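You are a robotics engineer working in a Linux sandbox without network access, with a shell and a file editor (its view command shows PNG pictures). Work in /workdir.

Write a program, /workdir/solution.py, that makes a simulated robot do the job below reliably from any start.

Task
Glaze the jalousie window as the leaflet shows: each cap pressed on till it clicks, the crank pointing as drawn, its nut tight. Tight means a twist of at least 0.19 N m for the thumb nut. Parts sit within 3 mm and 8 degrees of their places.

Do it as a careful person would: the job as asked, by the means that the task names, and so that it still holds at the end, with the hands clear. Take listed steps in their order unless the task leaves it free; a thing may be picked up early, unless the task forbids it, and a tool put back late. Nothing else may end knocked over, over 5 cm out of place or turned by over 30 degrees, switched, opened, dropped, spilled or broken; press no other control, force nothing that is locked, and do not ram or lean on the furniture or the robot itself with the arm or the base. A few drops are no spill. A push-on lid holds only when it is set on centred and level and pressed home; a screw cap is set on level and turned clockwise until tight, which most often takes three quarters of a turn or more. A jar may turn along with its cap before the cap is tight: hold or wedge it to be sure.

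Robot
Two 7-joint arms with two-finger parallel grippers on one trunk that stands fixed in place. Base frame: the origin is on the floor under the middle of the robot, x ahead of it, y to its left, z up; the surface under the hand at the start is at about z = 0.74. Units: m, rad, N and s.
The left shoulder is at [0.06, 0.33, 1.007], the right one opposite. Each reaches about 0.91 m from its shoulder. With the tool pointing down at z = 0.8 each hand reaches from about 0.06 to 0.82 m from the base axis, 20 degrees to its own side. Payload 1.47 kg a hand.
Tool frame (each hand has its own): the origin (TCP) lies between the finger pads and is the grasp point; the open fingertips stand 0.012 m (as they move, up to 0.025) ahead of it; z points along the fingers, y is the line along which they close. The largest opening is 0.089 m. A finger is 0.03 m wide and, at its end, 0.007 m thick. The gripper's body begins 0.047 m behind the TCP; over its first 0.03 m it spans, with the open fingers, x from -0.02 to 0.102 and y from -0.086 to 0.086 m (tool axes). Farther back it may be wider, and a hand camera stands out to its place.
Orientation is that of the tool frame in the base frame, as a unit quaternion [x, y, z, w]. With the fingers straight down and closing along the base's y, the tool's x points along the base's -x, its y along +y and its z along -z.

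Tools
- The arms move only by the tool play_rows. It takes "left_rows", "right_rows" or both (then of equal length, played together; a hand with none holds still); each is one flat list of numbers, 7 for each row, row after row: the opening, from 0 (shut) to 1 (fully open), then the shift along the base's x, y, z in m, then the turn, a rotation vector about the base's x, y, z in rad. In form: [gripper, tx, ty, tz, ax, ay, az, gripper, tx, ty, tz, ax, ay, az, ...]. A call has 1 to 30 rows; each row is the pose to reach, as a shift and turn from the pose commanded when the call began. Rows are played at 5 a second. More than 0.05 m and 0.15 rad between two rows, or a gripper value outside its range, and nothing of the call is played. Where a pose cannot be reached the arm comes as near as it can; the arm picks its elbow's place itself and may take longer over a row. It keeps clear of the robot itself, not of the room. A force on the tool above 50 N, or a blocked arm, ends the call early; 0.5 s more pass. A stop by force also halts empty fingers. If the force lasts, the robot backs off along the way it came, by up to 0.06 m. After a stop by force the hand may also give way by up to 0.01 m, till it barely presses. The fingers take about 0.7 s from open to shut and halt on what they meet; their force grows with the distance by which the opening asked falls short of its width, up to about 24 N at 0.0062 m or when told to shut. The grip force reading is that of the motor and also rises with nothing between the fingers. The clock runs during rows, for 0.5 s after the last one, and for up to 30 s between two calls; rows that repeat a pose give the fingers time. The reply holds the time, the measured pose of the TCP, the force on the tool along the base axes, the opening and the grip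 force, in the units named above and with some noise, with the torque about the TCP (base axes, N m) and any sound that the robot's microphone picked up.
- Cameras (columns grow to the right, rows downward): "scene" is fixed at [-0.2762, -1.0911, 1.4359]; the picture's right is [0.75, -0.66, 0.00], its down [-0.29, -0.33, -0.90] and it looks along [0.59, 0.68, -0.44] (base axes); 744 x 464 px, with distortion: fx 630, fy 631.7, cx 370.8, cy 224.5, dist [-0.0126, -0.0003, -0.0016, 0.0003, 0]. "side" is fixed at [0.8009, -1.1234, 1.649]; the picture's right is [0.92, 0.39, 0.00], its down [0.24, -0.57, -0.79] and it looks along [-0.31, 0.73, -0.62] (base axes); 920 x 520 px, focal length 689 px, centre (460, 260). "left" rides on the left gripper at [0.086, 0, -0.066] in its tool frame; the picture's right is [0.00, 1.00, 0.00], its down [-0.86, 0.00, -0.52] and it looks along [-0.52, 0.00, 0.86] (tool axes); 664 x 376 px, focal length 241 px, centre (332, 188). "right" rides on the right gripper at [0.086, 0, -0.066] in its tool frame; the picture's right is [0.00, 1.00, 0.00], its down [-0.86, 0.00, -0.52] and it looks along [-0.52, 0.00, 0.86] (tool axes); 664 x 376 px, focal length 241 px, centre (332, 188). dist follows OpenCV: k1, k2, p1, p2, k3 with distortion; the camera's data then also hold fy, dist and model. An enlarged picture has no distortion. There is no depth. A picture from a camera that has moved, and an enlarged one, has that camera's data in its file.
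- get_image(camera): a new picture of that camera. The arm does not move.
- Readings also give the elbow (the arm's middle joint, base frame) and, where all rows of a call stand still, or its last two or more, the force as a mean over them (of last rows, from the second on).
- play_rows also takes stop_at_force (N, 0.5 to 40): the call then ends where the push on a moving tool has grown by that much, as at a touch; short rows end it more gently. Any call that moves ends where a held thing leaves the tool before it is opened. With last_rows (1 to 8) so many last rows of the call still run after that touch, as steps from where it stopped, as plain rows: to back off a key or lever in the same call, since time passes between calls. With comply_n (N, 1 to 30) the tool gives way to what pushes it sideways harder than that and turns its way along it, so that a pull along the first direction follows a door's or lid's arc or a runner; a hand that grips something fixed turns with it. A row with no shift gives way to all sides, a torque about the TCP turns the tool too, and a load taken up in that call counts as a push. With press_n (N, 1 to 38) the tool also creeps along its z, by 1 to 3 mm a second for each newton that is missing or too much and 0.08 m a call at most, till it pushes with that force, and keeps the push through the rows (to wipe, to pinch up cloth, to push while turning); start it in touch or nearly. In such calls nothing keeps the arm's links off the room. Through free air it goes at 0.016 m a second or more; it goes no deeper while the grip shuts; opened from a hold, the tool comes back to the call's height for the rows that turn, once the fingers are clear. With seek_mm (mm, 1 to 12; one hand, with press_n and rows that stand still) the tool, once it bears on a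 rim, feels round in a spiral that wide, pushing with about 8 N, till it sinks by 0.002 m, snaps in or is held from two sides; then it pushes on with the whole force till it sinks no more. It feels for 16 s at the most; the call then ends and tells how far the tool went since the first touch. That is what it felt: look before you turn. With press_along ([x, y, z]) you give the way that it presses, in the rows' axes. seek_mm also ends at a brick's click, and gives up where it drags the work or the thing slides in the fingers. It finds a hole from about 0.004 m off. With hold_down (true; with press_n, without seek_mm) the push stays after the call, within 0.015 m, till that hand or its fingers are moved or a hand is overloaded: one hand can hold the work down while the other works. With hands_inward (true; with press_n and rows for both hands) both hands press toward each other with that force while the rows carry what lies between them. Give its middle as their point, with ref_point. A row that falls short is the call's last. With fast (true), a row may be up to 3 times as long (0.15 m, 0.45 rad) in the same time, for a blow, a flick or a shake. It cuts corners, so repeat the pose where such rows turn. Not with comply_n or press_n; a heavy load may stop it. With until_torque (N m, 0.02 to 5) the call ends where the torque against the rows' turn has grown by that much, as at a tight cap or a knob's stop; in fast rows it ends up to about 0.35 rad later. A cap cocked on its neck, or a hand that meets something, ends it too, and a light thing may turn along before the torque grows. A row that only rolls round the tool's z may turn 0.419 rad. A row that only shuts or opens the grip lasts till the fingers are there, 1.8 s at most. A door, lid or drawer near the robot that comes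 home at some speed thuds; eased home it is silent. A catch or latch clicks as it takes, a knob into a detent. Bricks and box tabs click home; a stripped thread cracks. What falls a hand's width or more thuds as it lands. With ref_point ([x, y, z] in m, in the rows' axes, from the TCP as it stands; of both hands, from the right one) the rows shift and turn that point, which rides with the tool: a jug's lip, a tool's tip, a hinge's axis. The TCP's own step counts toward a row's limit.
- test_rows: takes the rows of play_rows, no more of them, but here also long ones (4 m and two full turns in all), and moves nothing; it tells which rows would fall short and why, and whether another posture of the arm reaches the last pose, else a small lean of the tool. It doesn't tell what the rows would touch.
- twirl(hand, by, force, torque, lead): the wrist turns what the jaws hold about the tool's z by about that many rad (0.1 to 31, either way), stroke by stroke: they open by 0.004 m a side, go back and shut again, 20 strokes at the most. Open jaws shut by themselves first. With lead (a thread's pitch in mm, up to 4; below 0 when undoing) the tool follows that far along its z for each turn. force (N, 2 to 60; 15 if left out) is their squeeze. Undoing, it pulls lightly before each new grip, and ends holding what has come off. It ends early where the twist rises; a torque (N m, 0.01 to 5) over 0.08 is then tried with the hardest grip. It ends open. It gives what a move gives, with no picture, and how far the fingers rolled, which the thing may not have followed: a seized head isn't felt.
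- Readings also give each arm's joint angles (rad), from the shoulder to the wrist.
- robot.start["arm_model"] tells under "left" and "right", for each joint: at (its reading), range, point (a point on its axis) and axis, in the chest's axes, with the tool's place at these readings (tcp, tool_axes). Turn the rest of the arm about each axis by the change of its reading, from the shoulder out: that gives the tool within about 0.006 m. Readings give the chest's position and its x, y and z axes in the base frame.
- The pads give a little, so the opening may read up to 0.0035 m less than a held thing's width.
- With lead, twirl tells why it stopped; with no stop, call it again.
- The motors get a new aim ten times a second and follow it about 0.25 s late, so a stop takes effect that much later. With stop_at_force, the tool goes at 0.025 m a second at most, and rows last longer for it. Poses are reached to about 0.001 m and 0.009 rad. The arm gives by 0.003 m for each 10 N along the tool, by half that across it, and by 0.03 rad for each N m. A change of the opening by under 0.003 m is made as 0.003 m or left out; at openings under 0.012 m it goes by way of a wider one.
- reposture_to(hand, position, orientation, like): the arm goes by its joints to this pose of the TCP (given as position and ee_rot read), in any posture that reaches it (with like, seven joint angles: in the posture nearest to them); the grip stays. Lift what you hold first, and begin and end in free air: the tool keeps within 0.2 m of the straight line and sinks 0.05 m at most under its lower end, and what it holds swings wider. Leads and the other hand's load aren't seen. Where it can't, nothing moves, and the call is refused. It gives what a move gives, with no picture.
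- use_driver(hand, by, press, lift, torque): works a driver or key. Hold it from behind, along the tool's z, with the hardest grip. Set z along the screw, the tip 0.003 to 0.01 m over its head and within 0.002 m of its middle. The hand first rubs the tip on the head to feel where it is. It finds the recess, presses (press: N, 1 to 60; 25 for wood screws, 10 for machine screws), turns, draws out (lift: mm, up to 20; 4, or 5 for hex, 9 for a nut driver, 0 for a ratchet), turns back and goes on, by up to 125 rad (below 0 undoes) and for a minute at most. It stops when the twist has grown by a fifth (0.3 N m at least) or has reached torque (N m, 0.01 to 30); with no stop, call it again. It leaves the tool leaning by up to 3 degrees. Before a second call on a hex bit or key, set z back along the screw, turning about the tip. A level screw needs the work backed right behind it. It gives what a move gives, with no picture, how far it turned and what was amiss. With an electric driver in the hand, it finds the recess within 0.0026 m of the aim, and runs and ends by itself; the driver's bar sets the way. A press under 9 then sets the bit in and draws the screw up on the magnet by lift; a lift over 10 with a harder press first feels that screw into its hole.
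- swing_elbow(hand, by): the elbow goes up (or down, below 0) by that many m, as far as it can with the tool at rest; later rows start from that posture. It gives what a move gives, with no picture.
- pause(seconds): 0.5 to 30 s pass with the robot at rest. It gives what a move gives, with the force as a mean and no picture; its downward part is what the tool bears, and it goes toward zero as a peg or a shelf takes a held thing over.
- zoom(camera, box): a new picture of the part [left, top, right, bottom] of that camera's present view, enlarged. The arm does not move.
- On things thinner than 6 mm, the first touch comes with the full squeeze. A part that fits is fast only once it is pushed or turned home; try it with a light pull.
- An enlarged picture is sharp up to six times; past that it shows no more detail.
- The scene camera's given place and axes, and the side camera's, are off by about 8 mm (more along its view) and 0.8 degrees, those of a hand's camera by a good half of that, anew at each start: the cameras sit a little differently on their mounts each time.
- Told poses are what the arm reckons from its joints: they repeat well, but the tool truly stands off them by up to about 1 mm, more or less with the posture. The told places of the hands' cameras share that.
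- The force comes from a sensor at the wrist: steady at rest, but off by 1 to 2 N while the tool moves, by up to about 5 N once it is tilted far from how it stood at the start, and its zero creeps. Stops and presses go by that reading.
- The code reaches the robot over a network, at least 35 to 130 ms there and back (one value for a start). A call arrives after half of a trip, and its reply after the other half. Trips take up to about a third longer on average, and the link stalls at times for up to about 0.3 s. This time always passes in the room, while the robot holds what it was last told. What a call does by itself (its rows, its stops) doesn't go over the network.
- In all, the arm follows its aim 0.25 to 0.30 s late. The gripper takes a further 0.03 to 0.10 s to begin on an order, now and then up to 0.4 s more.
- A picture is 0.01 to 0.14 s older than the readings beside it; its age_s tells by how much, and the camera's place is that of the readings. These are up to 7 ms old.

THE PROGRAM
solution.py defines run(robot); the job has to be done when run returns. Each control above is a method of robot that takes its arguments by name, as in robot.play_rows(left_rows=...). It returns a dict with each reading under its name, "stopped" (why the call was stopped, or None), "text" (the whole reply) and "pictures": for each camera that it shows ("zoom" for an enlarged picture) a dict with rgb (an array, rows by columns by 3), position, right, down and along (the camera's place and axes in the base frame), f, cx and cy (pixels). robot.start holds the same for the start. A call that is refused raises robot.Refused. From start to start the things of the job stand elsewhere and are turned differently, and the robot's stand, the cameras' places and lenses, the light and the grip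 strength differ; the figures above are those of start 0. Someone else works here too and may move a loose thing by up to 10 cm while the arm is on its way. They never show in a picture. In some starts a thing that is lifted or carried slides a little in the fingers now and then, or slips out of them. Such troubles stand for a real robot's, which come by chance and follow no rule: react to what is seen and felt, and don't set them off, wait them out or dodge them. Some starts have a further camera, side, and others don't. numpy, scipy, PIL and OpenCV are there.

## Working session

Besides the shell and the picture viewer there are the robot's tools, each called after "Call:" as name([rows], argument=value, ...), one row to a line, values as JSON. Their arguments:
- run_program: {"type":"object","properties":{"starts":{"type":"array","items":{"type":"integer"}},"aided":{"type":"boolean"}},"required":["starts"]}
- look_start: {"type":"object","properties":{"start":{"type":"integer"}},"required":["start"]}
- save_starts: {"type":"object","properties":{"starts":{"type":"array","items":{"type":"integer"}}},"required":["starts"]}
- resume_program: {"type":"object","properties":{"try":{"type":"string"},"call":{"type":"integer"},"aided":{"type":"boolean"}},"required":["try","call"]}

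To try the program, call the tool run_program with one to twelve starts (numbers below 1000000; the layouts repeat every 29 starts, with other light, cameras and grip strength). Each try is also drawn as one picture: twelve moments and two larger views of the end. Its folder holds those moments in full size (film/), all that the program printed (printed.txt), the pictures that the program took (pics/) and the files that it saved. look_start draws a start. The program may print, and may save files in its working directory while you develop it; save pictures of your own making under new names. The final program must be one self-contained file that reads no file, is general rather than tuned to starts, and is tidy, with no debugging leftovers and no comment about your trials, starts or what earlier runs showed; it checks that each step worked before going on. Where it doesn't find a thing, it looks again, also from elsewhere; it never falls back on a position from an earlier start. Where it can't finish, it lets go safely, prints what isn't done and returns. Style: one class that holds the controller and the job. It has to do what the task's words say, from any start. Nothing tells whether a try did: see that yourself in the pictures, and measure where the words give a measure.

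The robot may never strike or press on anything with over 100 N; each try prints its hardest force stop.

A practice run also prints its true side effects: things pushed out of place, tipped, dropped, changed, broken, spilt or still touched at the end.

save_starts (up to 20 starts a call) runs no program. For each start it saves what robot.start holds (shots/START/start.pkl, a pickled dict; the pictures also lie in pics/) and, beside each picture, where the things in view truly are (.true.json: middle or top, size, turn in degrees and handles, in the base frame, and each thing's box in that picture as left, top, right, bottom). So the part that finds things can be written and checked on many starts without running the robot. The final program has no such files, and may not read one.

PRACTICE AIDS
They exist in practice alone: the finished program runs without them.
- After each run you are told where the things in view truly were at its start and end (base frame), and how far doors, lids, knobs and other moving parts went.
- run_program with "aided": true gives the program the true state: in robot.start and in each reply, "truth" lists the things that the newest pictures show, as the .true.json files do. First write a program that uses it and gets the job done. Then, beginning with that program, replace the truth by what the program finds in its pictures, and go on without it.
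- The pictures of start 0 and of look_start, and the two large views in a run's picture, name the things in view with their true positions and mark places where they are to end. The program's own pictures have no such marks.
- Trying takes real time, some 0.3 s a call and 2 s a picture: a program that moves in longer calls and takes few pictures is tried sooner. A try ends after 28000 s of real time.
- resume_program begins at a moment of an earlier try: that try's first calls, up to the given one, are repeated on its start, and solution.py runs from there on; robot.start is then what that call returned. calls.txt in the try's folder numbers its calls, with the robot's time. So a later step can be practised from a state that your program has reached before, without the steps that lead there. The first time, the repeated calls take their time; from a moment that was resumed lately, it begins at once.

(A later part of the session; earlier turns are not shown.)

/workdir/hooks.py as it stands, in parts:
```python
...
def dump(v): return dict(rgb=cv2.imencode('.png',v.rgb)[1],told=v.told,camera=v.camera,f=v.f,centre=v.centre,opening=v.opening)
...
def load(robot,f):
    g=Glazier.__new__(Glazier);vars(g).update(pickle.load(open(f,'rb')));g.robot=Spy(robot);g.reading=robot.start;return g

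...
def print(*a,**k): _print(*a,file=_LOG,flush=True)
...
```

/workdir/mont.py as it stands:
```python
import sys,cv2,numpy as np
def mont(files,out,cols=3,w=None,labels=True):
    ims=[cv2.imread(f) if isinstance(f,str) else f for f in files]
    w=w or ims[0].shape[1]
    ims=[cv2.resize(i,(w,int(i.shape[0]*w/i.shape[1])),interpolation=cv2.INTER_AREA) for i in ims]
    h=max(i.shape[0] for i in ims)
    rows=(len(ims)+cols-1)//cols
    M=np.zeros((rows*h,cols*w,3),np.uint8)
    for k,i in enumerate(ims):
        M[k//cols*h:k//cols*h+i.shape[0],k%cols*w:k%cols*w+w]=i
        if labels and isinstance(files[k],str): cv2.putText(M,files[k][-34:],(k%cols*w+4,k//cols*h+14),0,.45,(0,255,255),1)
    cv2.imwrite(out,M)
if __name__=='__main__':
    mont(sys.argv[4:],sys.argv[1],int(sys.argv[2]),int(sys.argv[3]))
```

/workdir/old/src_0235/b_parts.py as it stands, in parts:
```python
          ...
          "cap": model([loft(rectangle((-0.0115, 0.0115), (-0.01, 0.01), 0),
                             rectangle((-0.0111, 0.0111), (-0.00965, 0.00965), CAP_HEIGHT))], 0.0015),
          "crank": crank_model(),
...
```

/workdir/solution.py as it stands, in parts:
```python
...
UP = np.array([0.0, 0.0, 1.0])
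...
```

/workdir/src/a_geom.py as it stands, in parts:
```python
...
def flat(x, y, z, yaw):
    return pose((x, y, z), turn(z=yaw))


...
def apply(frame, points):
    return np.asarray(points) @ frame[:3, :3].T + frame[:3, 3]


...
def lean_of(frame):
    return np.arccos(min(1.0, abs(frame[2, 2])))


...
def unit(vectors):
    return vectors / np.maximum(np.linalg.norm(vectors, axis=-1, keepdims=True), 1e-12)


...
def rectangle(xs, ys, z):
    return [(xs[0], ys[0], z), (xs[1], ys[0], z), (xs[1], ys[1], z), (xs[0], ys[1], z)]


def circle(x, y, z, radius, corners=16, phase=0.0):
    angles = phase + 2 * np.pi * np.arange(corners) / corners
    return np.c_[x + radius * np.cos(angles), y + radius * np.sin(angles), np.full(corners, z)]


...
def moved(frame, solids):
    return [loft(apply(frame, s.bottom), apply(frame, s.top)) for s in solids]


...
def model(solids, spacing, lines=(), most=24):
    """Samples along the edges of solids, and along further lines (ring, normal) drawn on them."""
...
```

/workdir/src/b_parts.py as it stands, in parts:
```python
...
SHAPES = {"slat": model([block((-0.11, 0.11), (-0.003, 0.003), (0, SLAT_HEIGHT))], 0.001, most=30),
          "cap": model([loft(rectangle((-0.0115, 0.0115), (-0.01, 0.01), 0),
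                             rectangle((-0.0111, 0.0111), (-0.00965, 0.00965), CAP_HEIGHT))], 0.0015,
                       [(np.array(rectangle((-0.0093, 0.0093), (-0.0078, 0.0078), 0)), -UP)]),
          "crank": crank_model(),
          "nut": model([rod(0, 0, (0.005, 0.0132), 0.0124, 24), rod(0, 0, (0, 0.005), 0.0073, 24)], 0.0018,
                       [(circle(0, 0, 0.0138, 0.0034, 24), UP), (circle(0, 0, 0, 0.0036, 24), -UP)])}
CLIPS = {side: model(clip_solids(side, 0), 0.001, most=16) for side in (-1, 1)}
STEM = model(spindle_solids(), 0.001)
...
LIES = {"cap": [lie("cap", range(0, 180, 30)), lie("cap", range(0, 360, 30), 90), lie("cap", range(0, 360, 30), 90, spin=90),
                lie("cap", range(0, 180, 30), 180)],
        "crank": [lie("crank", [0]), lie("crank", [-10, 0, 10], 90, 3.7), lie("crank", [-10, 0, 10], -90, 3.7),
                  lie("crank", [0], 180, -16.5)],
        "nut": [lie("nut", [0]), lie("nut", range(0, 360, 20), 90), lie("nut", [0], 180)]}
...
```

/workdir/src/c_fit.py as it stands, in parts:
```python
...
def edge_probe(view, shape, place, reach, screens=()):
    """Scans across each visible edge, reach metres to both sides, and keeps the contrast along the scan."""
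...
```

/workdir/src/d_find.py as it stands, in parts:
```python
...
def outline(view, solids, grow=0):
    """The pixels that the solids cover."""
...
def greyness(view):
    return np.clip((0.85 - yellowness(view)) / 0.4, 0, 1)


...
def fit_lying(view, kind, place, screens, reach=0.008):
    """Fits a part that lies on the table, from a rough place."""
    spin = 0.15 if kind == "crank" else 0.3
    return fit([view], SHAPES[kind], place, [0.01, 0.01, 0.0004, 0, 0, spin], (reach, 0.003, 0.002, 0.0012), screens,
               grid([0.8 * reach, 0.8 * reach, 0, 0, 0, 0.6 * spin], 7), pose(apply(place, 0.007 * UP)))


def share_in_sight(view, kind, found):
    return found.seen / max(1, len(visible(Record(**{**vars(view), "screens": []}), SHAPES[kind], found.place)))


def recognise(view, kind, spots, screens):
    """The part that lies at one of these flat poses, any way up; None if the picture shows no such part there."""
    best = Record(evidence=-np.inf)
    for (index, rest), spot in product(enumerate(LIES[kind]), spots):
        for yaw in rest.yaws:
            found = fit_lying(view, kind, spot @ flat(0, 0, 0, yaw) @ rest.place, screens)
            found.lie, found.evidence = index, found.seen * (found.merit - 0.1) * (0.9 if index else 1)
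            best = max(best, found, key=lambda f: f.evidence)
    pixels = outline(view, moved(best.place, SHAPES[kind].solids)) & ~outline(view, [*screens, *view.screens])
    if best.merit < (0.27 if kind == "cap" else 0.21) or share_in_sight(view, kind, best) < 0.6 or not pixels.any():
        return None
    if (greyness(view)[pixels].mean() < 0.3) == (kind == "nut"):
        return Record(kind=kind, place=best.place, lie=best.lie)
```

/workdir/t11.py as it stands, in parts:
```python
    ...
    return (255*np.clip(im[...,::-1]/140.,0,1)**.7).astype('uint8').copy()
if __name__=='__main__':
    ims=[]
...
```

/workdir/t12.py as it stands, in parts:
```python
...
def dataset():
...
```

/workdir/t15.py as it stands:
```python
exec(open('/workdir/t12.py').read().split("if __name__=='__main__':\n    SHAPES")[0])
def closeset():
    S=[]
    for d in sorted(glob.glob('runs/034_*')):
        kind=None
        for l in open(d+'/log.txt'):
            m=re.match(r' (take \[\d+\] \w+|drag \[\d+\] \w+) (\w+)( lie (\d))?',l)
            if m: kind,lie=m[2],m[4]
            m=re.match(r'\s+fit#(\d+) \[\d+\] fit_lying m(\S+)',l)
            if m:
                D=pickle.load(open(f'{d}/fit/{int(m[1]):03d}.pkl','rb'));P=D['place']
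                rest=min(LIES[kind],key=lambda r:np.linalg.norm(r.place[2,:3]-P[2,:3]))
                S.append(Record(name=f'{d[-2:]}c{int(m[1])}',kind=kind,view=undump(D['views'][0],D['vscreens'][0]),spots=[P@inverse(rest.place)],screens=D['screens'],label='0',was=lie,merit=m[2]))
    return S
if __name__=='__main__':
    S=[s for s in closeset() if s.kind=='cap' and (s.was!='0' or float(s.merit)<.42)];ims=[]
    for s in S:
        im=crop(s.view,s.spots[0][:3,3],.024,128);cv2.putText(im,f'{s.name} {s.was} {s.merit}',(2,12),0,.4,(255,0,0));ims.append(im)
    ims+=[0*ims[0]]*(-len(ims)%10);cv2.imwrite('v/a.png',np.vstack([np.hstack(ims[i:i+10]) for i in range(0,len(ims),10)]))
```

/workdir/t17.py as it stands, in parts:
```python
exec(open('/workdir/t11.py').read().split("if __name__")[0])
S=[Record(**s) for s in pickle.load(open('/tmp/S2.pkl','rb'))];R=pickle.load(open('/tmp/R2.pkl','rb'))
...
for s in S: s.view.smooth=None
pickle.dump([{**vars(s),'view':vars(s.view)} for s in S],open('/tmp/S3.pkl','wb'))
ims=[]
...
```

View /workdir/v/a.png

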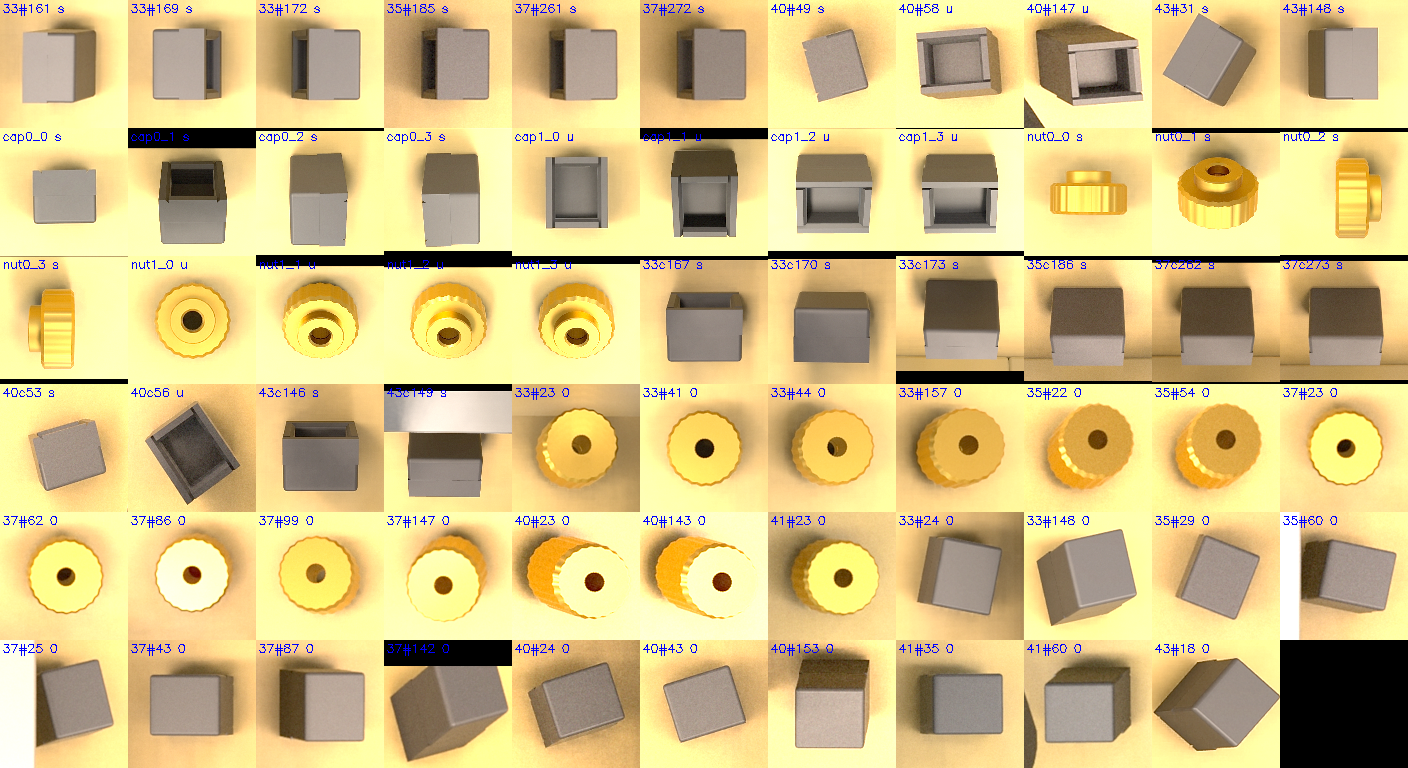

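```bash
cd /workdir; rm /tmp/S2.pkl; cat > t18.py <<'E'
exec(open('/workdir/t11.py').read().split("if __name__")[0])
def samples():
    for d in pickle.load(open('/tmp/S3.pkl','rb')):
        s=Record(**d);v=s.view=Record(**s.view);v.smooth=cv2.GaussianBlur(np.sqrt(255.0*v.rgb.astype(np.float32)),(0,0),0.8);yield s;v.smooth=None
RIMS={'cap':model([],0.0015,[(np.array(rectangle((-0.0087,0.0087),(-0.0072,0.0072),0)),-UP)]),
      'nut':model([],0.0015,[(circle(0,0,0,0.007,24),-UP)])}
def rim(s,place,reach=.001):
    v=s.view;facing=-unit(v.camera[:3,3]-place[:3,3])@place[:3,2]
    p=edge_probe(v,RIMS[s.kind],place,reach,s.screens)
    return facing,(np.nan,np.nan) if p is None else np.percentile(p.strength[:,0],[30,50])
if __name__=='__main__':
  for s in samples():
    best=[max(fs,key=lambda f:f.merit) for fs in s.F];m=np.array([b.merit for b in best])
    if s.label=='s':
        allf=sorted([f for fs in s.F[1:3 if s.kind=='cap' else 2] for f in fs],key=lambda f:-f.merit)
        out=[];seen=[]
        for f in allf:
            if not any(f.place[:3,2]@z>.8 for z in seen): seen.append(f.place[:3,2]);fa,r=rim(s,f.place);out.append(f'm{f.merit:.2f} fac{fa:.2f} r{np.array(r)}')
        print(s.name,s.kind,s.label,m,out[:2])
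    else:
        fa,r=rim(s,best[-1].place)
        if s.label=='u' or r[1]>.12 or s.kind=='nut' or m[-1]>m[0]+.1 or max(m[1:-1])>m[0]+.03: print(s.name,s.kind,s.label,m,f'{fa:.2f}',np.array(r))
E
python3 t18.py
```

```text
33#23 nut 0 [0.4  0.21 0.31] 0.92 [0. 0.]
33#29 cap 0 [0.48 0.35 0.57 0.58] 0.73 [0. 0.]
33#30 cap 0 [0.46 0.37 0.36 0.6 ] 0.60 [0. 0.]
33#41 nut 0 [0.49 0.2  0.33] 1.00 [0. 0.]
33#44 nut 0 [0.31 0.22 0.29] 0.95 [0. 0.]
33#157 nut 0 [0.32 0.2  0.22] 0.86 [0. 0.]
33#158 cap 0 [0.51 0.35 0.51 0.62] 0.73 [0. 0.]
33#161 cap s [0.32 0.55 0.36 0.28] ['m0.55 fac0.35 r[0. 0.]', 'm0.45 fac-0.38 r[nan nan]']
33#169 cap s [0.36 0.64 0.48 0.45] ['m0.64 fac0.28 r[0.82 0.85]', 'm0.46 fac-0.32 r[nan nan]']
33#172 cap s [0.36 0.65 0.47 0.38] ['m0.65 fac0.28 r[0.68 0.77]', 'm0.51 fac-0.33 r[nan nan]']
35#22 nut 0 [0.45 0.21 0.22] 0.82 [0.   0.08]
35#26 cap 0 [0.38 0.42 0.24 0.45] 0.75 [0. 0.]
35#54 nut 0 [0.42 0.22 0.23] 0.82 [0.04 0.08]
35#57 cap 0 [0.38 0.42 0.26 0.45] 0.75 [0. 0.]
35#73 cap 0 [0.58 0.47 0.51 0.77] 1.00 [0. 0.]
35#185 cap s [0.38 0.64 0.41 0.37] ['m0.64 fac0.26 r[0.7  0.76]', 'm0.54 fac-0.31 r[nan nan]']
37#23 nut 0 [0.29 0.25 0.31] 0.98 [0. 0.]
37#62 nut 0 [0.3  0.24 0.31] 0.98 [0. 0.]
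37#73 cap 0 [0.49 0.35 0.47 0.63] 1.00 [0. 0.]
37#86 nut 0 [0.23 0.23 0.32] 0.98 [0. 0.]
37#90 cap 0 [0.37 0.42 0.39 0.37] 0.87 [0. 0.]
37#99 nut 0 [0.42 0.2  0.36] 0.95 [0. 0.]
37#147 nut 0 [0.34 0.25 0.28] 0.89 [0. 0.]
37#150 cap 0 [0.44 0.37 0.34 0.58] 0.98 [0. 0.]
37#261 cap s [0.34 0.58 0.45 0.37] ['m0.58 fac0.27 r[0.69 0.73]', 'm0.53 fac-0.31 r[nan nan]']
37#272 cap s [0.36 0.64 0.4  0.37] ['m0.64 fac0.29 r[0.61 0.72]', 'm0.53 fac-0.33 r[nan nan]']
40#23 nut 0 [0.37 0.32 0.29] 0.66 [0. 0.]
40#34 cap 0 [0.36 0.43 0.41 0.48] 0.99 [0. 0.]
40#43 cap 0 [0.51 0.5  0.49 0.73] 1.00 [0.02 0.08]
40#46 cap 0 [0.67 0.37 0.45 0.63] 0.95 [0.03 0.12]
40#49 cap s [0.33 0.43 0.56 0.4 ] ['m0.56 fac-0.07 r[nan nan]', 'm0.49 fac0.01 r[0.77 0.79]']
40#58 cap u [0.38 0.33 0.31 0.6 ] 0.95 [0.82 0.84]
40#143 nut 0 [0.41 0.3  0.29] 0.66 [0. 0.]
40#147 cap u [0.34 0.32 0.25 0.55] 0.78 [0.8  0.86]
41#23 nut 0 [0.37 0.27 0.29] 0.87 [0. 0.]
41#25 cap 0 [0.42 0.46 0.28 0.55] 0.78 [0. 0.]
41#29 cap 0 [0.38 0.51 0.51 0.52] 1.00 [0. 0.]
41#51 nut 0 [0.36 0.28 0.26] 0.87 [0. 0.]
41#53 cap 0 [0.42 0.45 0.31 0.57] 0.78 [0. 0.]
41#55 cap 0 [0.42 0.48 0.41 0.54] 1.00 [0. 0.]
41#179 nut 0 [0.33 0.26 0.27] 0.87 [0. 0.]
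41#180 cap 0 [0.44 0.44 0.28 0.6 ] 0.78 [0. 0.]
43#14 nut 0 [0.38 0.24 0.25] 0.94 [0. 0.]
43#21 cap 0 [0.44 0.47 0.36 0.49] 0.98 [0. 0.]
43#31 cap s [0.39 0.55 0.39 0.41] ['m0.55 fac0.29 r[0.   0.83]', 'm0.52 fac-0.33 r[nan nan]']
43#34 nut 0 [0.39 0.24 0.32] 0.95 [0. 0.]
43#148 cap s [0.33 0.55 0.46 0.35] ['m0.55 fac-0.32 r[nan nan]', 'm0.41 fac0.28 r[0.   0.85]']
cap0_0 cap s [0.37 0.43 0.61 0.41] ['m0.61 fac-0.03 r[nan nan]', 'm0.50 fac-0.03 r[nan nan]']
cap0_1 cap s [0.27 0.42 0.61 0.39] ['m0.61 fac0.52 r[0.78 0.87]', 'm0.46 fac-0.60 r[nan nan]']
cap0_2 cap s [0.25 0.39 0.46 0.25] ['m0.46 fac-0.10 r[nan nan]', 'm0.44 fac-0.02 r[nan nan]']
cap0_3 cap s [0.27 0.39 0.49 0.28] ['m0.49 fac-0.09 r[nan nan]', 'm0.39 fac-0.03 r[nan nan]']
cap1_0 cap u [0.53 0.54 0.61 0.69] 1.00 [0.83 0.87]
cap1_1 cap u [0.44 0.54 0.38 0.55] 0.81 [0.8  0.87]
cap1_2 cap u [0.4  0.48 0.41 0.59] 0.80 [0.84 0.9 ]
cap1_3 cap u [0.4  0.48 0.4  0.63] 0.79 [0.86 0.89]
nut0_0 nut s [0.12 0.52 0.17] ['m0.52 fac-0.03 r[nan nan]', 'm0.46 fac-0.04 r[nan nan]']
nut0_1 nut s [0.31 0.51 0.29] ['m0.51 fac-0.61 r[nan nan]', 'm0.51 fac0.53 r[0.79 0.83]']
nut0_2 nut s [0.17 0.44 0.21] ['m0.44 fac-0.01 r[nan nan]', 'm0.43 fac-0.12 r[nan nan]']
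nut0_3 nut s [0.23 0.54 0.18] ['m0.54 fac-0.05 r[nan nan]', 'm0.28 fac-0.11 r[nan nan]']
nut1_0 nut u [0.75 0.23 0.4 ] 1.00 [0.86 0.88]
nut1_1 nut u [0.54 0.31 0.43] 0.81 [0.79 0.89]
nut1_2 nut u [0.53 0.31 0.45] 0.81 [0.84 0.89]
nut1_3 nut u [0.48 0.31 0.44] 0.80 [0.88 0.91]
33c39 nut 0 [0.35 0.2  0.37] 1.00 [0. 0.]
33c42 nut 0 [0.43 0.28 0.37] 0.78 [0. 0.]
33c121 cap 0 [0.34 0.45 0.3  0.44] 0.92 [0.   0.03]
33c136 cap 0 [0.43 0.39 0.35 0.57] 0.93 [0. 0.]
33c167 cap s [0.37 0.63 0.4  0.33] ['m0.63 fac0.29 r[0.66 0.82]', 'm0.50 fac-0.38 r[nan nan]']
33c170 cap s [0.38 0.48 0.4  0.3 ] ['m0.48 fac0.29 r[0.   0.73]', 'm0.48 fac-0.38 r[nan nan]']
33c173 cap s [0.3  0.48 0.37 0.35] ['m0.48 fac-0.85 r[nan nan]', 'm0.47 fac0.81 r[0. 0.]']
35c37 cap 0 [0.53 0.32 0.31 0.5 ] 0.95 [0.08 0.17]
35c40 cap 0 [0.52 0.41 0.34 0.54] 0.94 [0.08 0.14]
35c68 cap 0 [0.58 0.37 0.32 0.55] 0.90 [0.17 0.21]
35c71 cap 0 [0.55 0.47 0.47 0.71] 1.00 [0. 0.]
35c158 cap 0 [0.55 0.32 0.33 0.54] 0.94 [0.07 0.13]
35c163 cap 0 [0.55 0.34 0.33 0.57] 0.94 [0.07 0.13]
35c168 cap 0 [0.56 0.35 0.33 0.52] 0.94 [0.08 0.15]
35c173 cap 0 [0.58 0.37 0.33 0.53] 0.88 [0.08 0.15]
35c186 cap s [0.36 0.51 0.39 0.37] ['m0.51 fac0.80 r[0.16 0.21]', 'm0.47 fac-0.84 r[nan nan]']
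35c194 cap 0 [0.56 0.47 0.45 0.6 ] 0.95 [0.03 0.13]
35c207 nut 0 [0.59 0.31 0.36] 0.80 [0.   0.07]
37c50 nut 0 [0.44 0.25 0.26] 0.85 [0.2  0.26]
37c97 nut 0 [0.38 0.23 0.38] 1.00 [0. 0.]
37c259 cap 0 [0.52 0.4  0.34 0.64] 0.53 [0.   0.04]
37c262 cap s [0.3  0.53 0.36 0.34] ['m0.53 fac0.80 r[0.08 0.12]', 'm0.40 fac-0.84 r[nan nan]']
37c273 cap s [0.33 0.55 0.39 0.35] ['m0.55 fac0.81 r[0.09 0.13]', 'm0.49 fac-0.84 r[nan nan]']
37c294 nut 0 [0.4  0.25 0.27] 0.79 [0.   0.04]
40c35 cap 0 [0.6  0.37 0.37 0.56] 0.94 [0.1  0.18]
40c44 cap 0 [0.54 0.32 0.35 0.51] 0.93 [0.15 0.21]
40c47 cap 0 [0.31 0.25 0.26 0.3 ] 0.71 [0.15 0.24]
40c50 cap 0 [0.67 0.41 0.32 0.41] 0.78 [0.09 0.15]
40c53 cap s [0.33 0.27 0.52 0.24] ['m0.52 fac0.07 r[0.68 0.72]', 'm0.38 fac-0.14 r[nan nan]']
40c56 cap u [0.29 0.4  0.31 0.56] 0.98 [0.7  0.76]
40c140 cap 0 [0.51 0.4  0.37 0.56] 0.96 [0.15 0.18]
40c154 cap 0 [0.51 0.4  0.37 0.52] 0.97 [0.15 0.2 ]
41c33 cap 0 [0.53 0.34 0.31 0.53] 0.94 [0.06 0.14]
41c176 cap 0 [0.28 0.33 0.34 0.31] 0.93 [0.08 0.1 ]
41c199 nut 0 [0.43 0.3  0.44] 0.79 [0. 0.]
43c32 nut 0 [0.49 0.33 0.25] 0.68 [0. 0.]
43c126 cap 0 [0.45 0.37 0.33 0.57] 0.93 [0. 0.]
43c141 cap 0 [0.54 0.45 0.33 0.64] 0.93 [0. 0.]
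43c146 cap s [0.42 0.72 0.48 0.36] ['m0.72 fac0.29 r[0.8  0.87]', 'm0.54 fac-0.38 r[nan nan]']
43c149 cap s [0.38 0.54 0.58 0.45] ['m0.58 fac-0.74 r[nan nan]', 'm0.54 fac0.69 r[0.   0.01]']
43c162 nut 0 [0.45 0.26 0.32] 0.79 [0. 0.]
```

```bash
cd /workdir; cp -r src old/src_0500; python3 - <<'E'
import re
p='src/b_parts.py';s=open(p).read()
s=s.replace('''CAP_HEIGHT))], 0.0015,
                       [(np.array(rectangle((-0.0093, 0.0093), (-0.0078, 0.0078), 0)), -UP)]),''','''CAP_HEIGHT))], 0.0015),''')
s=s.replace('''CLIPS = {side''','''UNDERSIDES = {"cap": model([], 0.0015, [(np.array(rectangle((-0.0087, 0.0087), (-0.0072, 0.0072), 0)), -UP)]),
              "nut": model([], 0.0015, [(circle(0, 0, 0, 0.007, 24), -UP)])}
CLIPS = {side''')
open(p,'w').write(s)
p='src/d_find.py';s=open(p).read()
a=s.index('def recognise');
s=s[:a]+'''def underside_shows(view, kind, place, screens):
    """1 if the cap's mouth or the nut's boss shows where place has it, -1 if it should but does not, else 0."""
    probe = kind in UNDERSIDES and edge_probe(view, UNDERSIDES[kind], place, 0.001, screens)
    if not probe or unit(place[:3, 3] - view.camera[:3, 3]) @ place[:3, 2] < 0.2:
        return 0
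    return 1 if np.percentile(probe.strength[:, 0], 25) > 0.45 else -1


def fit_lies(view, kind, spots, screens):
    """Fits of the part at these flat poses in all its lies, the likeliest first."""
    fits = []
    for (index, rest), spot in product(enumerate(LIES[kind]), spots):
        for yaw in rest.yaws:
            fits.append(fit_lying(view, kind, spot @ flat(0, 0, 0, yaw) @ rest.place, screens))
            fits[-1].lie = index
    most = max(1, *(found.seen for found in fits))
    return sorted(fits, key=lambda f: 0.1 * (lean_of(f.place) > 1) - f.merit * min(1, 2 * f.seen / most))


def recognise(view, kind, spots, screens):
    """The part that lies at one of these flat poses, any way up; None if the picture shows no such part there."""
    fits = fit_lies(view, kind, spots, screens)
    if kind != "crank":
        fits = fit_lies(view, kind, [flat(*apply(fits[0].place, 0.007 * UP)[:2], spots[0][2, 3], 0)], screens)
    reverse = next(found for found in fits if found.place[:3, 2] @ fits[0].place[:3, 2] < -0.5)
    best = max(fits[0], reverse, key=lambda found: underside_shows(view, kind, found.place, screens))
    pixels = outline(view, moved(best.place, SHAPES[kind].solids)) & ~outline(view, [*screens, *view.screens])
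    if best.merit < (0.27 if kind == "cap" else 0.21) or share_in_sight(view, kind, best) < 0.6 or not pixels.any():
        return None
    if (greyness(view)[pixels].mean() < 0.3) == (kind == "nut"):
        return Record(kind=kind, place=best.place, lie=best.lie)
'''
open(p,'w').write(s)
E
cat > t19.py <<'E'
exec(open('/workdir/t15.py').read().split("if __name__=='__main__':\n    S=[s")[0])
part=int(sys.argv[1]);t0=time.time();n=0
S=dataset()[part::2]
for s in S:
    r=recognise(s.view,s.kind,s.spots,s.screens);n+=1
    lab='n' if r is None else '0' if r.lie==0 else 'u' if r.lie==len(LIES[s.kind])-1 else 's'
    if lab!=s.label or lab in 'su' or s.kind=='crank':
        F=fit_lies(s.view,s.kind,s.spots,s.screens) if s.kind=='crank' else []
        print('!!' if lab!=s.label else '  ',s.name,s.kind,s.label,'->',lab,r and (r.lie,r.place[:3,2]),[(f.lie,round(f.merit,2),f.seen) for f in F[:3]],flush=True)
print(n,(time.time()-t0)/n)
E
(OMP_NUM_THREADS=1 python3 t19.py 0 > /tmp/a0 &  OMP_NUM_THREADS=1 python3 t19.py 1 > /tmp/a1; wait); cat /tmp/a0 /tmp/a1
```

```text
   33#22 crank 0 -> 0 (0, array([-0.,  0.,  1.])) [(0, np.float64(0.45), 208), (3, np.float64(0.27), 157), (0, np.float64(0.22), 207)]
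   33#35 crank 0 -> 0 (0, array([0., 0., 1.])) [(0, np.float64(0.5), 194), (3, np.float64(0.41), 88), (3, np.float64(0.16), 197)]
   33#161 cap s -> s (1, array([ 0.01, -1.  ,  0.  ])) []
   33#172 cap s -> s (1, array([ 0.01, -1.  ,  0.  ])) []
   35#31 crank n -> n None [(0, np.float64(0.43), 118), (3, np.float64(0.26), 115), (2, np.float64(0.29), 96)]
   35#36 crank 0 -> 0 (0, array([0., 0., 1.])) [(0, np.float64(0.42), 179), (0, np.float64(0.28), 153), (3, np.float64(0.15), 158)]
   35#67 crank 0 -> 0 (0, array([-0., -0.,  1.])) [(0, np.float64(0.46), 157), (3, np.float64(0.43), 136), (0, np.float64(0.24), 138)]
   35#185 cap s -> s (1, array([-0., -1.,  0.])) []
!! 37#46 crank 0 -> u (3, array([-0.27, -0.09, -0.96])) [(3, np.float64(0.46), 126), (0, np.float64(0.39), 157), (3, np.float64(0.24), 159)]
   37#61 crank 0 -> 0 (0, array([-0.,  0.,  1.])) [(0, np.float64(0.36), 216), (0, np.float64(0.13), 216), (3, np.float64(0.11), 192)]
   37#85 crank 0 -> 0 (0, array([-0.,  0.,  1.])) [(0, np.float64(0.34), 216), (0, np.float64(0.12), 217), (3, np.float64(0.12), 192)]
   40#22 crank 0 -> 0 (0, array([ 0., -0.,  1.])) [(0, np.float64(0.51), 209), (3, np.float64(0.26), 179), (0, np.float64(0.25), 213)]
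   40#49 cap s -> s (2, array([ 0.26, -0.96, -0.  ])) []
!! 40#55 cap ? -> u (3, array([-0., -0., -1.])) []
   40#142 crank 0 -> 0 (0, array([0., 0., 1.])) [(0, np.float64(0.5), 219), (0, np.float64(0.23), 169), (3, np.float64(0.11), 189)]
   41#22 crank 0 -> 0 (0, array([0., 0., 1.])) [(0, np.float64(0.54), 140), (0, np.float64(0.19), 185), (3, np.float64(0.12), 133)]
   41#50 crank 0 -> 0 (0, array([0., 0., 1.])) [(0, np.float64(0.55), 130), (3, np.float64(0.16), 103), (1, np.float64(0.19), 107)]
   cap0_1 cap s -> s (2, array([-1.  , -0.01, -0.  ])) []
   cap0_3 cap s -> s (2, array([-1., -0., -0.])) []
   cap1_1 cap u -> u (3, array([-0., -0., -1.])) []
   cap1_3 cap u -> u (3, array([-0.,  0., -1.])) []
   nut0_1 nut s -> s (1, array([-1.  , -0.01, -0.  ])) []
   nut0_3 nut s -> s (1, array([-1.  ,  0.01, -0.  ])) []
   nut1_1 nut u -> u (2, array([-0., -0., -1.])) []
   nut1_3 nut u -> u (2, array([-0.,  0., -1.])) []
98 1.4526184602659575
   33#156 crank 0 -> 0 (0, array([0., 0., 1.])) [(0, np.float64(0.45), 217), (3, np.float64(0.17), 199), (3, np.float64(0.12), 164)]
   33#169 cap s -> s (1, array([-0.01,  1.  , -0.  ])) []
   37#22 crank 0 -> 0 (0, array([-0.,  0.,  1.])) [(0, np.float64(0.31), 214), (3, np.float64(0.22), 191), (0, np.float64(0.22), 215)]
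   37#49 crank 0 -> 0 (0, array([-0.,  0.,  1.])) [(0, np.float64(0.38), 219), (3, np.float64(0.29), 190), (3, np.float64(0.19), 130)]
   37#139 crank 0 -> 0 (0, array([0., 0., 1.])) [(0, np.float64(0.36), 216), (3, np.float64(0.17), 197), (0, np.float64(0.13), 216)]
!! 37#141 cap ? -> 0 (0, array([0., 0., 1.])) []
   37#261 cap s -> s (1, array([ 0.01, -1.  ,  0.  ])) []
   37#272 cap s -> s (1, array([-0., -1.,  0.])) []
   40#40 crank 0 -> 0 (0, array([ 0., -0.,  1.])) [(0, np.float64(0.52), 213), (0, np.float64(0.23), 215), (3, np.float64(0.21), 170)]
   40#58 cap u -> u (3, array([-0., -0., -1.])) []
   40#147 cap u -> u (3, array([-0., -0., -1.])) []
   41#178 crank 0 -> 0 (0, array([-0.,  0.,  1.])) [(0, np.float64(0.54), 143), (0, np.float64(0.19), 187), (3, np.float64(0.13), 113)]
   43#13 crank 0 -> 0 (0, array([-0.,  0.,  1.])) [(0, np.float64(0.39), 198), (3, np.float64(0.22), 175), (3, np.float64(0.2), 124)]
   43#31 cap s -> s (1, array([-0.5 , -0.86,  0.  ])) []
   43#148 cap s -> s (1, array([-0.01,  1.  ,  0.  ])) []
   cap0_0 cap s -> s (2, array([-1.  , -0.02,  0.  ])) []
!! cap0_2 cap s -> 0 (0, array([-0., -0.,  1.])) []
   cap1_0 cap u -> u (3, array([-0., -0., -1.])) []
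   cap1_2 cap u -> u (3, array([ 0., -0., -1.])) []
   nut0_0 nut s -> s (1, array([-1.  ,  0.01,  0.  ])) []
   nut0_2 nut s -> s (1, array([-1.  ,  0.05,  0.  ])) []
   nut1_0 nut u -> u (2, array([-0., -0., -1.])) []
   nut1_2 nut u -> u (2, array([-0., -0., -1.])) []
97 1.4431732045006507
```

```bash
cd /workdir; cat > t20.py <<'E'
exec(open('/workdir/t15.py').read().split("if __name__=='__main__':\n    S=[s")[0])
part=int(sys.argv[1]);O=[]
for s in dataset()[part::2]:
    if s.label=='n': continue
    F=fit_lies(s.view,s.kind,s.spots,s.screens)
    G=fit_lies(s.view,s.kind,[flat(*apply(F[0].place,0.007*UP)[:2],s.spots[0][2,3],0)],s.screens) if s.kind!='crank' else []
    O.append((s.name,s.kind,{'40#55':'u','37#141':'0'}.get(s.name,s.label),[vars(f) for f in F],[vars(f) for f in G]))
pickle.dump(O,open(f'/tmp/O{part}.pkl','wb'))
E
(OMP_NUM_THREADS=1 python3 t20.py 0 &  OMP_NUM_THREADS=1 python3 t20.py 1; wait)
cat > t21.py <<'E'
exec(open('/workdir/t11.py').read().split("if __name__")[0])
O=sum((pickle.load(open(f'/tmp/O{i}.pkl','rb')) for i in(0,1)),[])
for name,w in dict(plain=lambda r:min(1,2*r),mild=lambda r:min(1,1.1*r),sq=lambda r:r**.5,lin=lambda r:r).items():
  for kind in('cap','nut','crank'):
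    D={'0':[],'s':[],'u':[]}
    for n,k,lab,F,G in O:
        if k!=kind: continue
        A=[Record(**f) for f in F+G];most=max(f.seen for f in A)
        sc=lambda c:max(f.merit*w(f.seen/most) for f in A if c(f))
        D[lab].append((round(float(sc(lambda f:lean_of(f.place)>1)-sc(lambda f:lean_of(f.place)<1) if kind!='crank' else sc(lambda f:f.lie>0)-sc(lambda f:f.lie==0)),2),n))
    print(name,kind,'upright',sorted(D['0']+D['u'])[-3:],'side',sorted(D['s'])[:4])
E
python3 t21.py
```

```text
plain cap upright [(0.02, '40#34'), (0.03, '37#65'), (0.04, '37#90')] side [(0.08, 'cap0_2'), (0.14, '43#31'), (0.14, 'cap0_3'), (0.16, '40#49')]
plain nut upright [(-0.07, '37#23'), (-0.06, '37#62'), (-0.05, '37#86')] side [(0.23, 'nut0_1'), (0.28, 'nut0_2'), (0.34, 'nut0_0'), (0.45, 'nut0_3')]
plain crank upright [(-0.09, '37#49'), (-0.03, '35#67'), (0.07, '37#46')] side []
mild cap upright [(0.04, '37#90'), (0.06, '41#29'), (0.09, '40#34')] side [(0.0, 'cap0_2'), (0.06, 'cap0_0'), (0.06, 'cap0_3'), (0.13, '43#31')]
mild nut upright [(-0.05, '37#62'), (-0.05, '37#86'), (-0.04, '37#23')] side [(0.2, 'nut0_3'), (0.23, 'nut0_1'), (0.27, 'nut0_0'), (0.28, 'nut0_2')]
mild crank upright [(-0.11, '37#22'), (-0.06, '35#67'), (-0.02, '37#46')] side []
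sq cap upright [(0.04, '37#90'), (0.05, '41#29'), (0.08, '40#34')] side [(0.02, 'cap0_2'), (0.08, 'cap0_3'), (0.11, 'cap0_0'), (0.13, '43#31')]
sq nut upright [(-0.06, '37#62'), (-0.06, '37#86'), (-0.04, '37#23')] side [(0.22, 'nut0_1'), (0.26, 'nut0_2'), (0.29, 'nut0_3'), (0.3, 'nut0_0')]
sq crank upright [(-0.1, '37#49'), (-0.05, '35#67'), (0.02, '37#46')] side []
lin cap upright [(0.05, '37#90'), (0.08, '41#29'), (0.12, '40#34')] side [(-0.03, 'cap0_2'), (0.02, 'cap0_3'), (0.06, 'cap0_0'), (0.12, '43#31')]
lin nut upright [(-0.06, '40#23'), (-0.06, '41#179'), (-0.05, '37#23')] side [(0.17, 'nut0_3'), (0.2, 'nut0_1'), (0.24, 'nut0_0'), (0.24, 'nut0_2')]
lin crank upright [(-0.11, '37#49'), (-0.06, '35#67'), (-0.02, '37#46')] side []
```

```bash
cd /workdir; python3 - <<'E'
p='src/d_find.py';s=open(p).read()
s=s.replace('''    most = max(1, *(found.seen for found in fits))
    return sorted(fits, key=lambda f: 0.1 * (lean_of(f.place) > 1) - f.merit * min(1, 2 * f.seen / most))''','''    enough = max(1, *(found.seen for found in fits)) * (1 if kind == "crank" else 0.5)
    return sorted(fits, key=lambda f: 0.07 * (lean_of(f.place) > 1) - f.merit * min(1, f.seen / enough))''')
open(p,'w').write(s)
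E
W=230 ./lg runs/034_start35 | tail -42; W=230 ./lg runs/034_start37 | sed -n '/^== clearing/,/^== slat_1/p' | cut -c1-150 | grep -v 'part#' | head -70
```

```text
 part#196 cap lie 0 [531.7 -215.3 739.9] yaw -0 1.1s
 take [493] ready cap lie 0 skew 0 floor 4 at [531.7 -215.3 -0. ] right cost 0.7 pitch 20 slide 0 w 23 open 37 head 90
 fit#197 [496] fit_lying m0.56 n94 d [-0.9 -0.1 0.1 -0. -0. 0.1]
 lifted t= 703.4 22.8 27.7 [0.3, 0.5, 0.2]
 fit#198 [504] sight_frame m0.31 n329 d [-1. -0.2 -0.8 -0.2 0.2 -0.2]
 fit#199 [505] check_load m0.48 n79 d [0.6 -0.4 0.2 0. -1.1 -0. ]
 fit#200 [505] aim m0.28 n171 d [0.5 -0. 0. 0. -0. -0. ]
 [507] t=709.6 {f: 3} STOP row 7 force []
 [507] lower to -4.0 f3 -> 6.3 [-0.4 0.4 6.3 0.1 0.2 0.1] [0.1, 1.6, -0.4] STOP
 [508] t=712.7 {'press_n': 16, 'seek_mm': 3, 'press_along': [0, 0, -1]} STOP stopped in row 8 (right hand): it sank and bears again, or is held from two sides; the commanded pose is now the measured one ['heard: snap']
 fit#201 [511] confirm m0.63 n94 d [0.2 -0.4 3. -0.7 0.3 0.1]
== near_cap_4: call 511 t=715 real=584
 take [511] ready crank lie 0 skew 0 floor 2 at [439.1 -245.8 65.5] right cost 0.2 pitch 20 slide 0 w 24 open 38 head -114
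 fit#202 [515] fit_lying m0.39 n193 d [-0.3 0.6 -0. -0. -0. -0. ]
 lifted t= 728.5 24.5 27.4 [0.1, 0.7, -0.8]
 fit#203 [525] sight_frame m0.27 n212 d [-0.3 1.1 -1. -0. 0. 0.1]
 fit#204 [526] check_load m0.42 n143 d [-0.7 -0.4 1.1 -0.2 0.2 0.8]
 fit#205 [526] aim m0.28 n216 d [-0.6 -0.8 -0. -0. 0. 0. ]
 [530] t=745.6 {f: 3} STOP row 29 force []
 [530] lower to -4.0 f3 -> 0.5 [0.5 0.1 0.5 0.1 -0.1 0.1] [0.1, 0.8, 0.3] STOP
 fit#206 [533] confirm m0.27 n197 d [-0. -0.2 1. -0.5 5.3 -0.3]
== the_crank: call 533 t=748 real=608
 take [533] ready nut lie 0 skew 0 floor 4 at [738.3 -198.2 -2.5] right cost 0.0 pitch 0 slide 0 w 25 open 39 head 13
 fit#207 [536] fit_lying m0.56 n102 d [1. -0.6 0.1 -0. 0. -2.2]
 lifted t= 760.1 25.2 27.7 [0.3, 0.5, -0.3]
 fit#208 [544] sight_frame m0.35 n129 d [-0.7 0.1 -1.1 -0.1 0. -0.1]
 fit#209 [545] check_load m0.42 n104 d [0.1 0. -0.3 -0. -0.3 0. ]
 fit#210 [545] aim m0.25 n66 d [-0.5 0.1 0. 0. 0. -0. ]
 [547] t=769.2 {f: 3} STOP row 13 force []
 [547] lower to -4.0 f3 -> 7.0 [0.4 0.3 7. 0. -0.2 0.2] [0.6, 0.8, 0.6] STOP
 fit#211 [550] confirm m0.51 n104 d [0.6 -0.4 6.9 0.2 0.8 0. ]
 [594] t=849.5 {'until_torque': 0.08} STOP stopped in row 9 (right hand): the torque grew by the amount asked; the commanded pose is now the measured one []
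 fit#212 [621] confirm m0.48 n102 d [0.5 -0.9 1.9 0.3 0.8 0. ]
the thumb nut: the nut is not tight
 fit#213 [625] confirm m0.48 n102 d [0.8 -0.7 2.2 0.4 0.4 -0. ]
 [633] t=917.1 {'until_torque': 0.08} STOP stopped in row 10 (right hand): the torque grew by the amount asked; the commanded pose is now the measured one []
 [640] t=926.9 {'until_torque': 0.26} STOP stopped in row 6 (right hand): the torque grew by the amount asked; the commanded pose is now the measured one []
 [647] t=935.1 {'until_torque': 0.26} STOP stopped in row 7 (right hand): the torque grew by the amount asked; the commanded pose is now the measured one []
 [652] t=942.0 {'until_torque': 0.26} STOP stopped in row 7 (right hand): the torque grew by the amount asked; the commanded pose is now the measured one []
 fit#214 [655] confirm m0.53 n104 d [1. -0.1 1.9 0.3 0.5 -0. ]
== the_thumb_nut: call 655 t=944 real=753
The window is glazed.
== clearing_the_frame: call 238 t=314 real=294
 fit#100 [243] take_slat m0.42 n72 d [0.2 -0.3 -0.1 0. -0. 0.1]
 fit#101 [252] sight_frame m0.39 n1003 d [-1.6 -0.2 -0.2 -0. -0. -0. ]
 fit#102 [253] sight_frame m0.24 n835 d [-0.5 -0.3 -0.3 0. -0.2 0.1]
 fit#103 [253] side m0.35 n119 d [-0.6 0.4 -0.2 0.1 -0.3 0. ]
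 fit#104 [253] side m0.34 n119 d [-0.5 0.5 11.7 0.1 -0.3 0. ]
 fit#105 [253] side m0.22 n118 d [-0.4 0. -3.8 -0. -0. 0. ]
 fit#106 [253] side m0.20 n118 d [-0.5 0.1 7. 0. -0.5 0. ]
 fit#107 [255] sight_frame m0.24 n790 d [-0.3 -0.1 -0.4 0. -0.2 0.1]
 fit#108 [255] side m0.30 n116 d [-0.1 0.3 -0. 0.1 0.3 0. ]
 fit#109 [255] side m0.31 n116 d [0. 0.4 11.9 0.1 0.3 0. ]
 fit#110 [255] side m0.23 n105 d [-0.2 -0.1 5.1 -0. 0.2 0. ]
 fit#111 [255] side m0.38 n96 d [-0.1 -0.2 -9.7 -0. 0.5 -0. ]
 [261] lower to -6.0 f5 -> -6.9 [0.2 0.4 -6.9 0.2 -0.1 0.1] [0.1, -0.3, -3.2] 
 fit#112 [262] sight_frame m0.23 n515 d [-0.2 0.1 -2. 0. -0. -0. ]
 fit#113 [262] side m0.04 n70 d [-0.1 0.1 4.8 0. -0.7 0. ]
 fit#114 [262] side m0.08 n87 d [1.2 -0. -4.7 0. -0.1 -0. ]
 fit#115 [262] side m0.10 n94 d [-1.5 -0. -2.3 0. 0.1 0. ]
 fit#116 [262] side m0.08 n96 d [1.7 0.1 4.9 -0. 0.1 -0. ]
slat 1: the slat does not sit in the fingers as it should
 fit#117 [270] sight_frame m0.39 n1039 d [-1.7 -0.2 -0.9 -0.1 0. 0. ]
 fit#118 [271] sight_frame m0.24 n841 d [-0.5 -0.2 -0.4 -0. -0.1 0.1]
 fit#119 [271] side m0.13 n131 d [0.6 0.4 2.8 0. -0.6 0. ]
 fit#120 [271] side m0.08 n132 d [0.6 0.1 4.2 0. -2.3 0. ]
 fit#121 [271] side m0.13 n130 d [0.5 -0. -3.1 0. -0.1 0. ]
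 fit#122 [271] side m0.13 n130 d [0.7 -0. 7.2 0. -0.8 0. ]
slat 1: the slat does not sit in the fingers as it should
 fit#123 [278] sight_frame m0.38 n1040 d [-1.7 -0.1 -0.8 -0.1 -0. -0. ]
 fit#124 [279] sight_frame m0.25 n840 d [-0.5 -0.4 -0.7 -0. -0.2 0.1]
 fit#125 [279] side m0.17 n131 d [0.6 0.3 3.1 0. 0.2 0. ]
 fit#126 [279] side m0.13 n130 d [0.4 0.1 -0.1 -0. 0.1 -0. ]
 fit#127 [279] side m0.14 n130 d [0.4 -0.1 -4.1 0. 0.1 -0. ]
 fit#128 [279] side m0.12 n130 d [0.4 0.1 6. -0. 0.1 -0. ]
slat 1: the slat does not sit in the fingers as it should
 [284] t=377.9 {f: 4} STOP row 22 force []
 fit#129 [290] find_holder m0.33 n327 d [2.1 -0.9 -0. -0. 0. 0.7]
 fit#130 [290] find_holder m0.36 n356 d [1.7 -0.8 0. -0. 0. 0.7]
 fit#131 [290] find_holder m0.26 n359 d [-0.6 -0.7 -0. 0. -0. 0.6]
 fit#132 [290] find_holder m0.31 n326 d [-4.4 -0.6 0. 0. 0. 0.3]
 fit#133 [290] find_holder m0.40 n359 d [0.7 -0.6 -0. 0. -0. 0.5]
 fit#134 [290] find_holder m0.39 n360 d [0.3 -0.5 -0.1 0. -0. 0.5]
 fit#135 [290] find_holder m0.31 n329 d [-4. -0.7 0. 0. -0. 0.8]
 fit#136 [290] find_holder m0.40 n356 d [-11.1 -0.6 -0.1 0. -0. 0.5]
 fit#137 [290] find_holder m0.40 n349 d [-11.6 -0.5 -0.1 0. -0. 0.5]
 fit#138 [295] sight_frame m0.21 n1122 d [-0.2 -0.3 -0.2 0.1 -0. 0. ]
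 fit#146 [305] sight_frame m0.25 n610 d [-0.1 0.9 -1.8 0. -0.2 0. ]
 fit#148 [311] sight_frame m0.38 n1019 d [-2. -0.6 -0.9 -0.2 0. 0. ]
 fit#149 [316] sight_frame m0.26 n1164 d [-0.4 -0.4 0.6 -0.1 0. -0. ]
 fit#152 [323] take_slat m0.36 n72 d [0. -0.6 -0. -0. -0. 0. ]
 fit#153 [330] sight_frame m0.39 n990 d [-1.8 -0.5 -0.5 -0. -0. 0. ]
 fit#154 [331] sight_frame m0.24 n830 d [-0.5 -0.5 -0.9 0. -0.1 0.1]
 fit#155 [331] side m0.19 n123 d [2.2 0.2 -0.5 0. -0.7 -0. ]
 fit#156 [331] side m0.15 n117 d [-10.9 -0.1 7.7 -0. 1.7 0. ]
 fit#157 [331] side m0.13 n114 d [-11.4 0.1 -3.1 0. 1.6 0. ]
 fit#158 [331] side m0.06 n116 d [-9.7 0.1 1.4 0. 4.3 0. ]
slat 1: the slat does not sit in the fingers as it should
 fit#159 [339] sight_frame m0.39 n985 d [-1.9 -0.5 -0.3 -0. 0. 0. ]
 fit#160 [340] sight_frame m0.25 n841 d [-0.5 -0.4 -0.5 -0. -0.2 0.1]
 fit#161 [340] side m0.12 n122 d [3.9 0.3 0.4 0.1 -0.2 0. ]
 fit#162 [340] side m0.27 n118 d [-11.3 0.6 11.1 -0. 0.5 0. ]
 fit#163 [340] side m0.19 n116 d [-11.7 -0. -4.2 -0. 0.5 0. ]
 fit#164 [340] side m0.06 n115 d [-9.6 0.1 3.7 -0. 3.8 0. ]
 fit#165 [342] sight_frame m0.24 n790 d [-0.4 -0.3 -0.7 0. -0.1 0.1]
 fit#166 [342] side m0.36 n117 d [-0.9 0.1 0.7 0. -0.6 0. ]
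 fit#167 [342] side m0.25 n107 d [-0.7 -0.1 -3.7 -0. -0.3 -0. ]
 fit#168 [342] side m0.21 n104 d [-0.6 -0.1 1.7 -0. -0.4 0. ]
 fit#169 [342] side m0.30 n98 d [-0.2 -0. -10.8 -0. 0.5 -0. ]
 [347] t=446.9 {f: 5} STOP row 8 force []
 [347] lower to -6.0 f5 -> 0.7 [0.1 -0.2 0.7 -0.1 -0. 0.2] [0.2, 0.0, -2.8] STOP
 fit#170 [348] sight_frame m0.21 n529 d [-0.2 -0.4 -1.2 -0. -0.1 0. ]
```

```bash
cd /workdir; rm -f v/a.png; python3 mont.py v/a.png 2 664 runs/034_start37/fit/{108,111,155,162}.jpg
```

```text
(no output)
```

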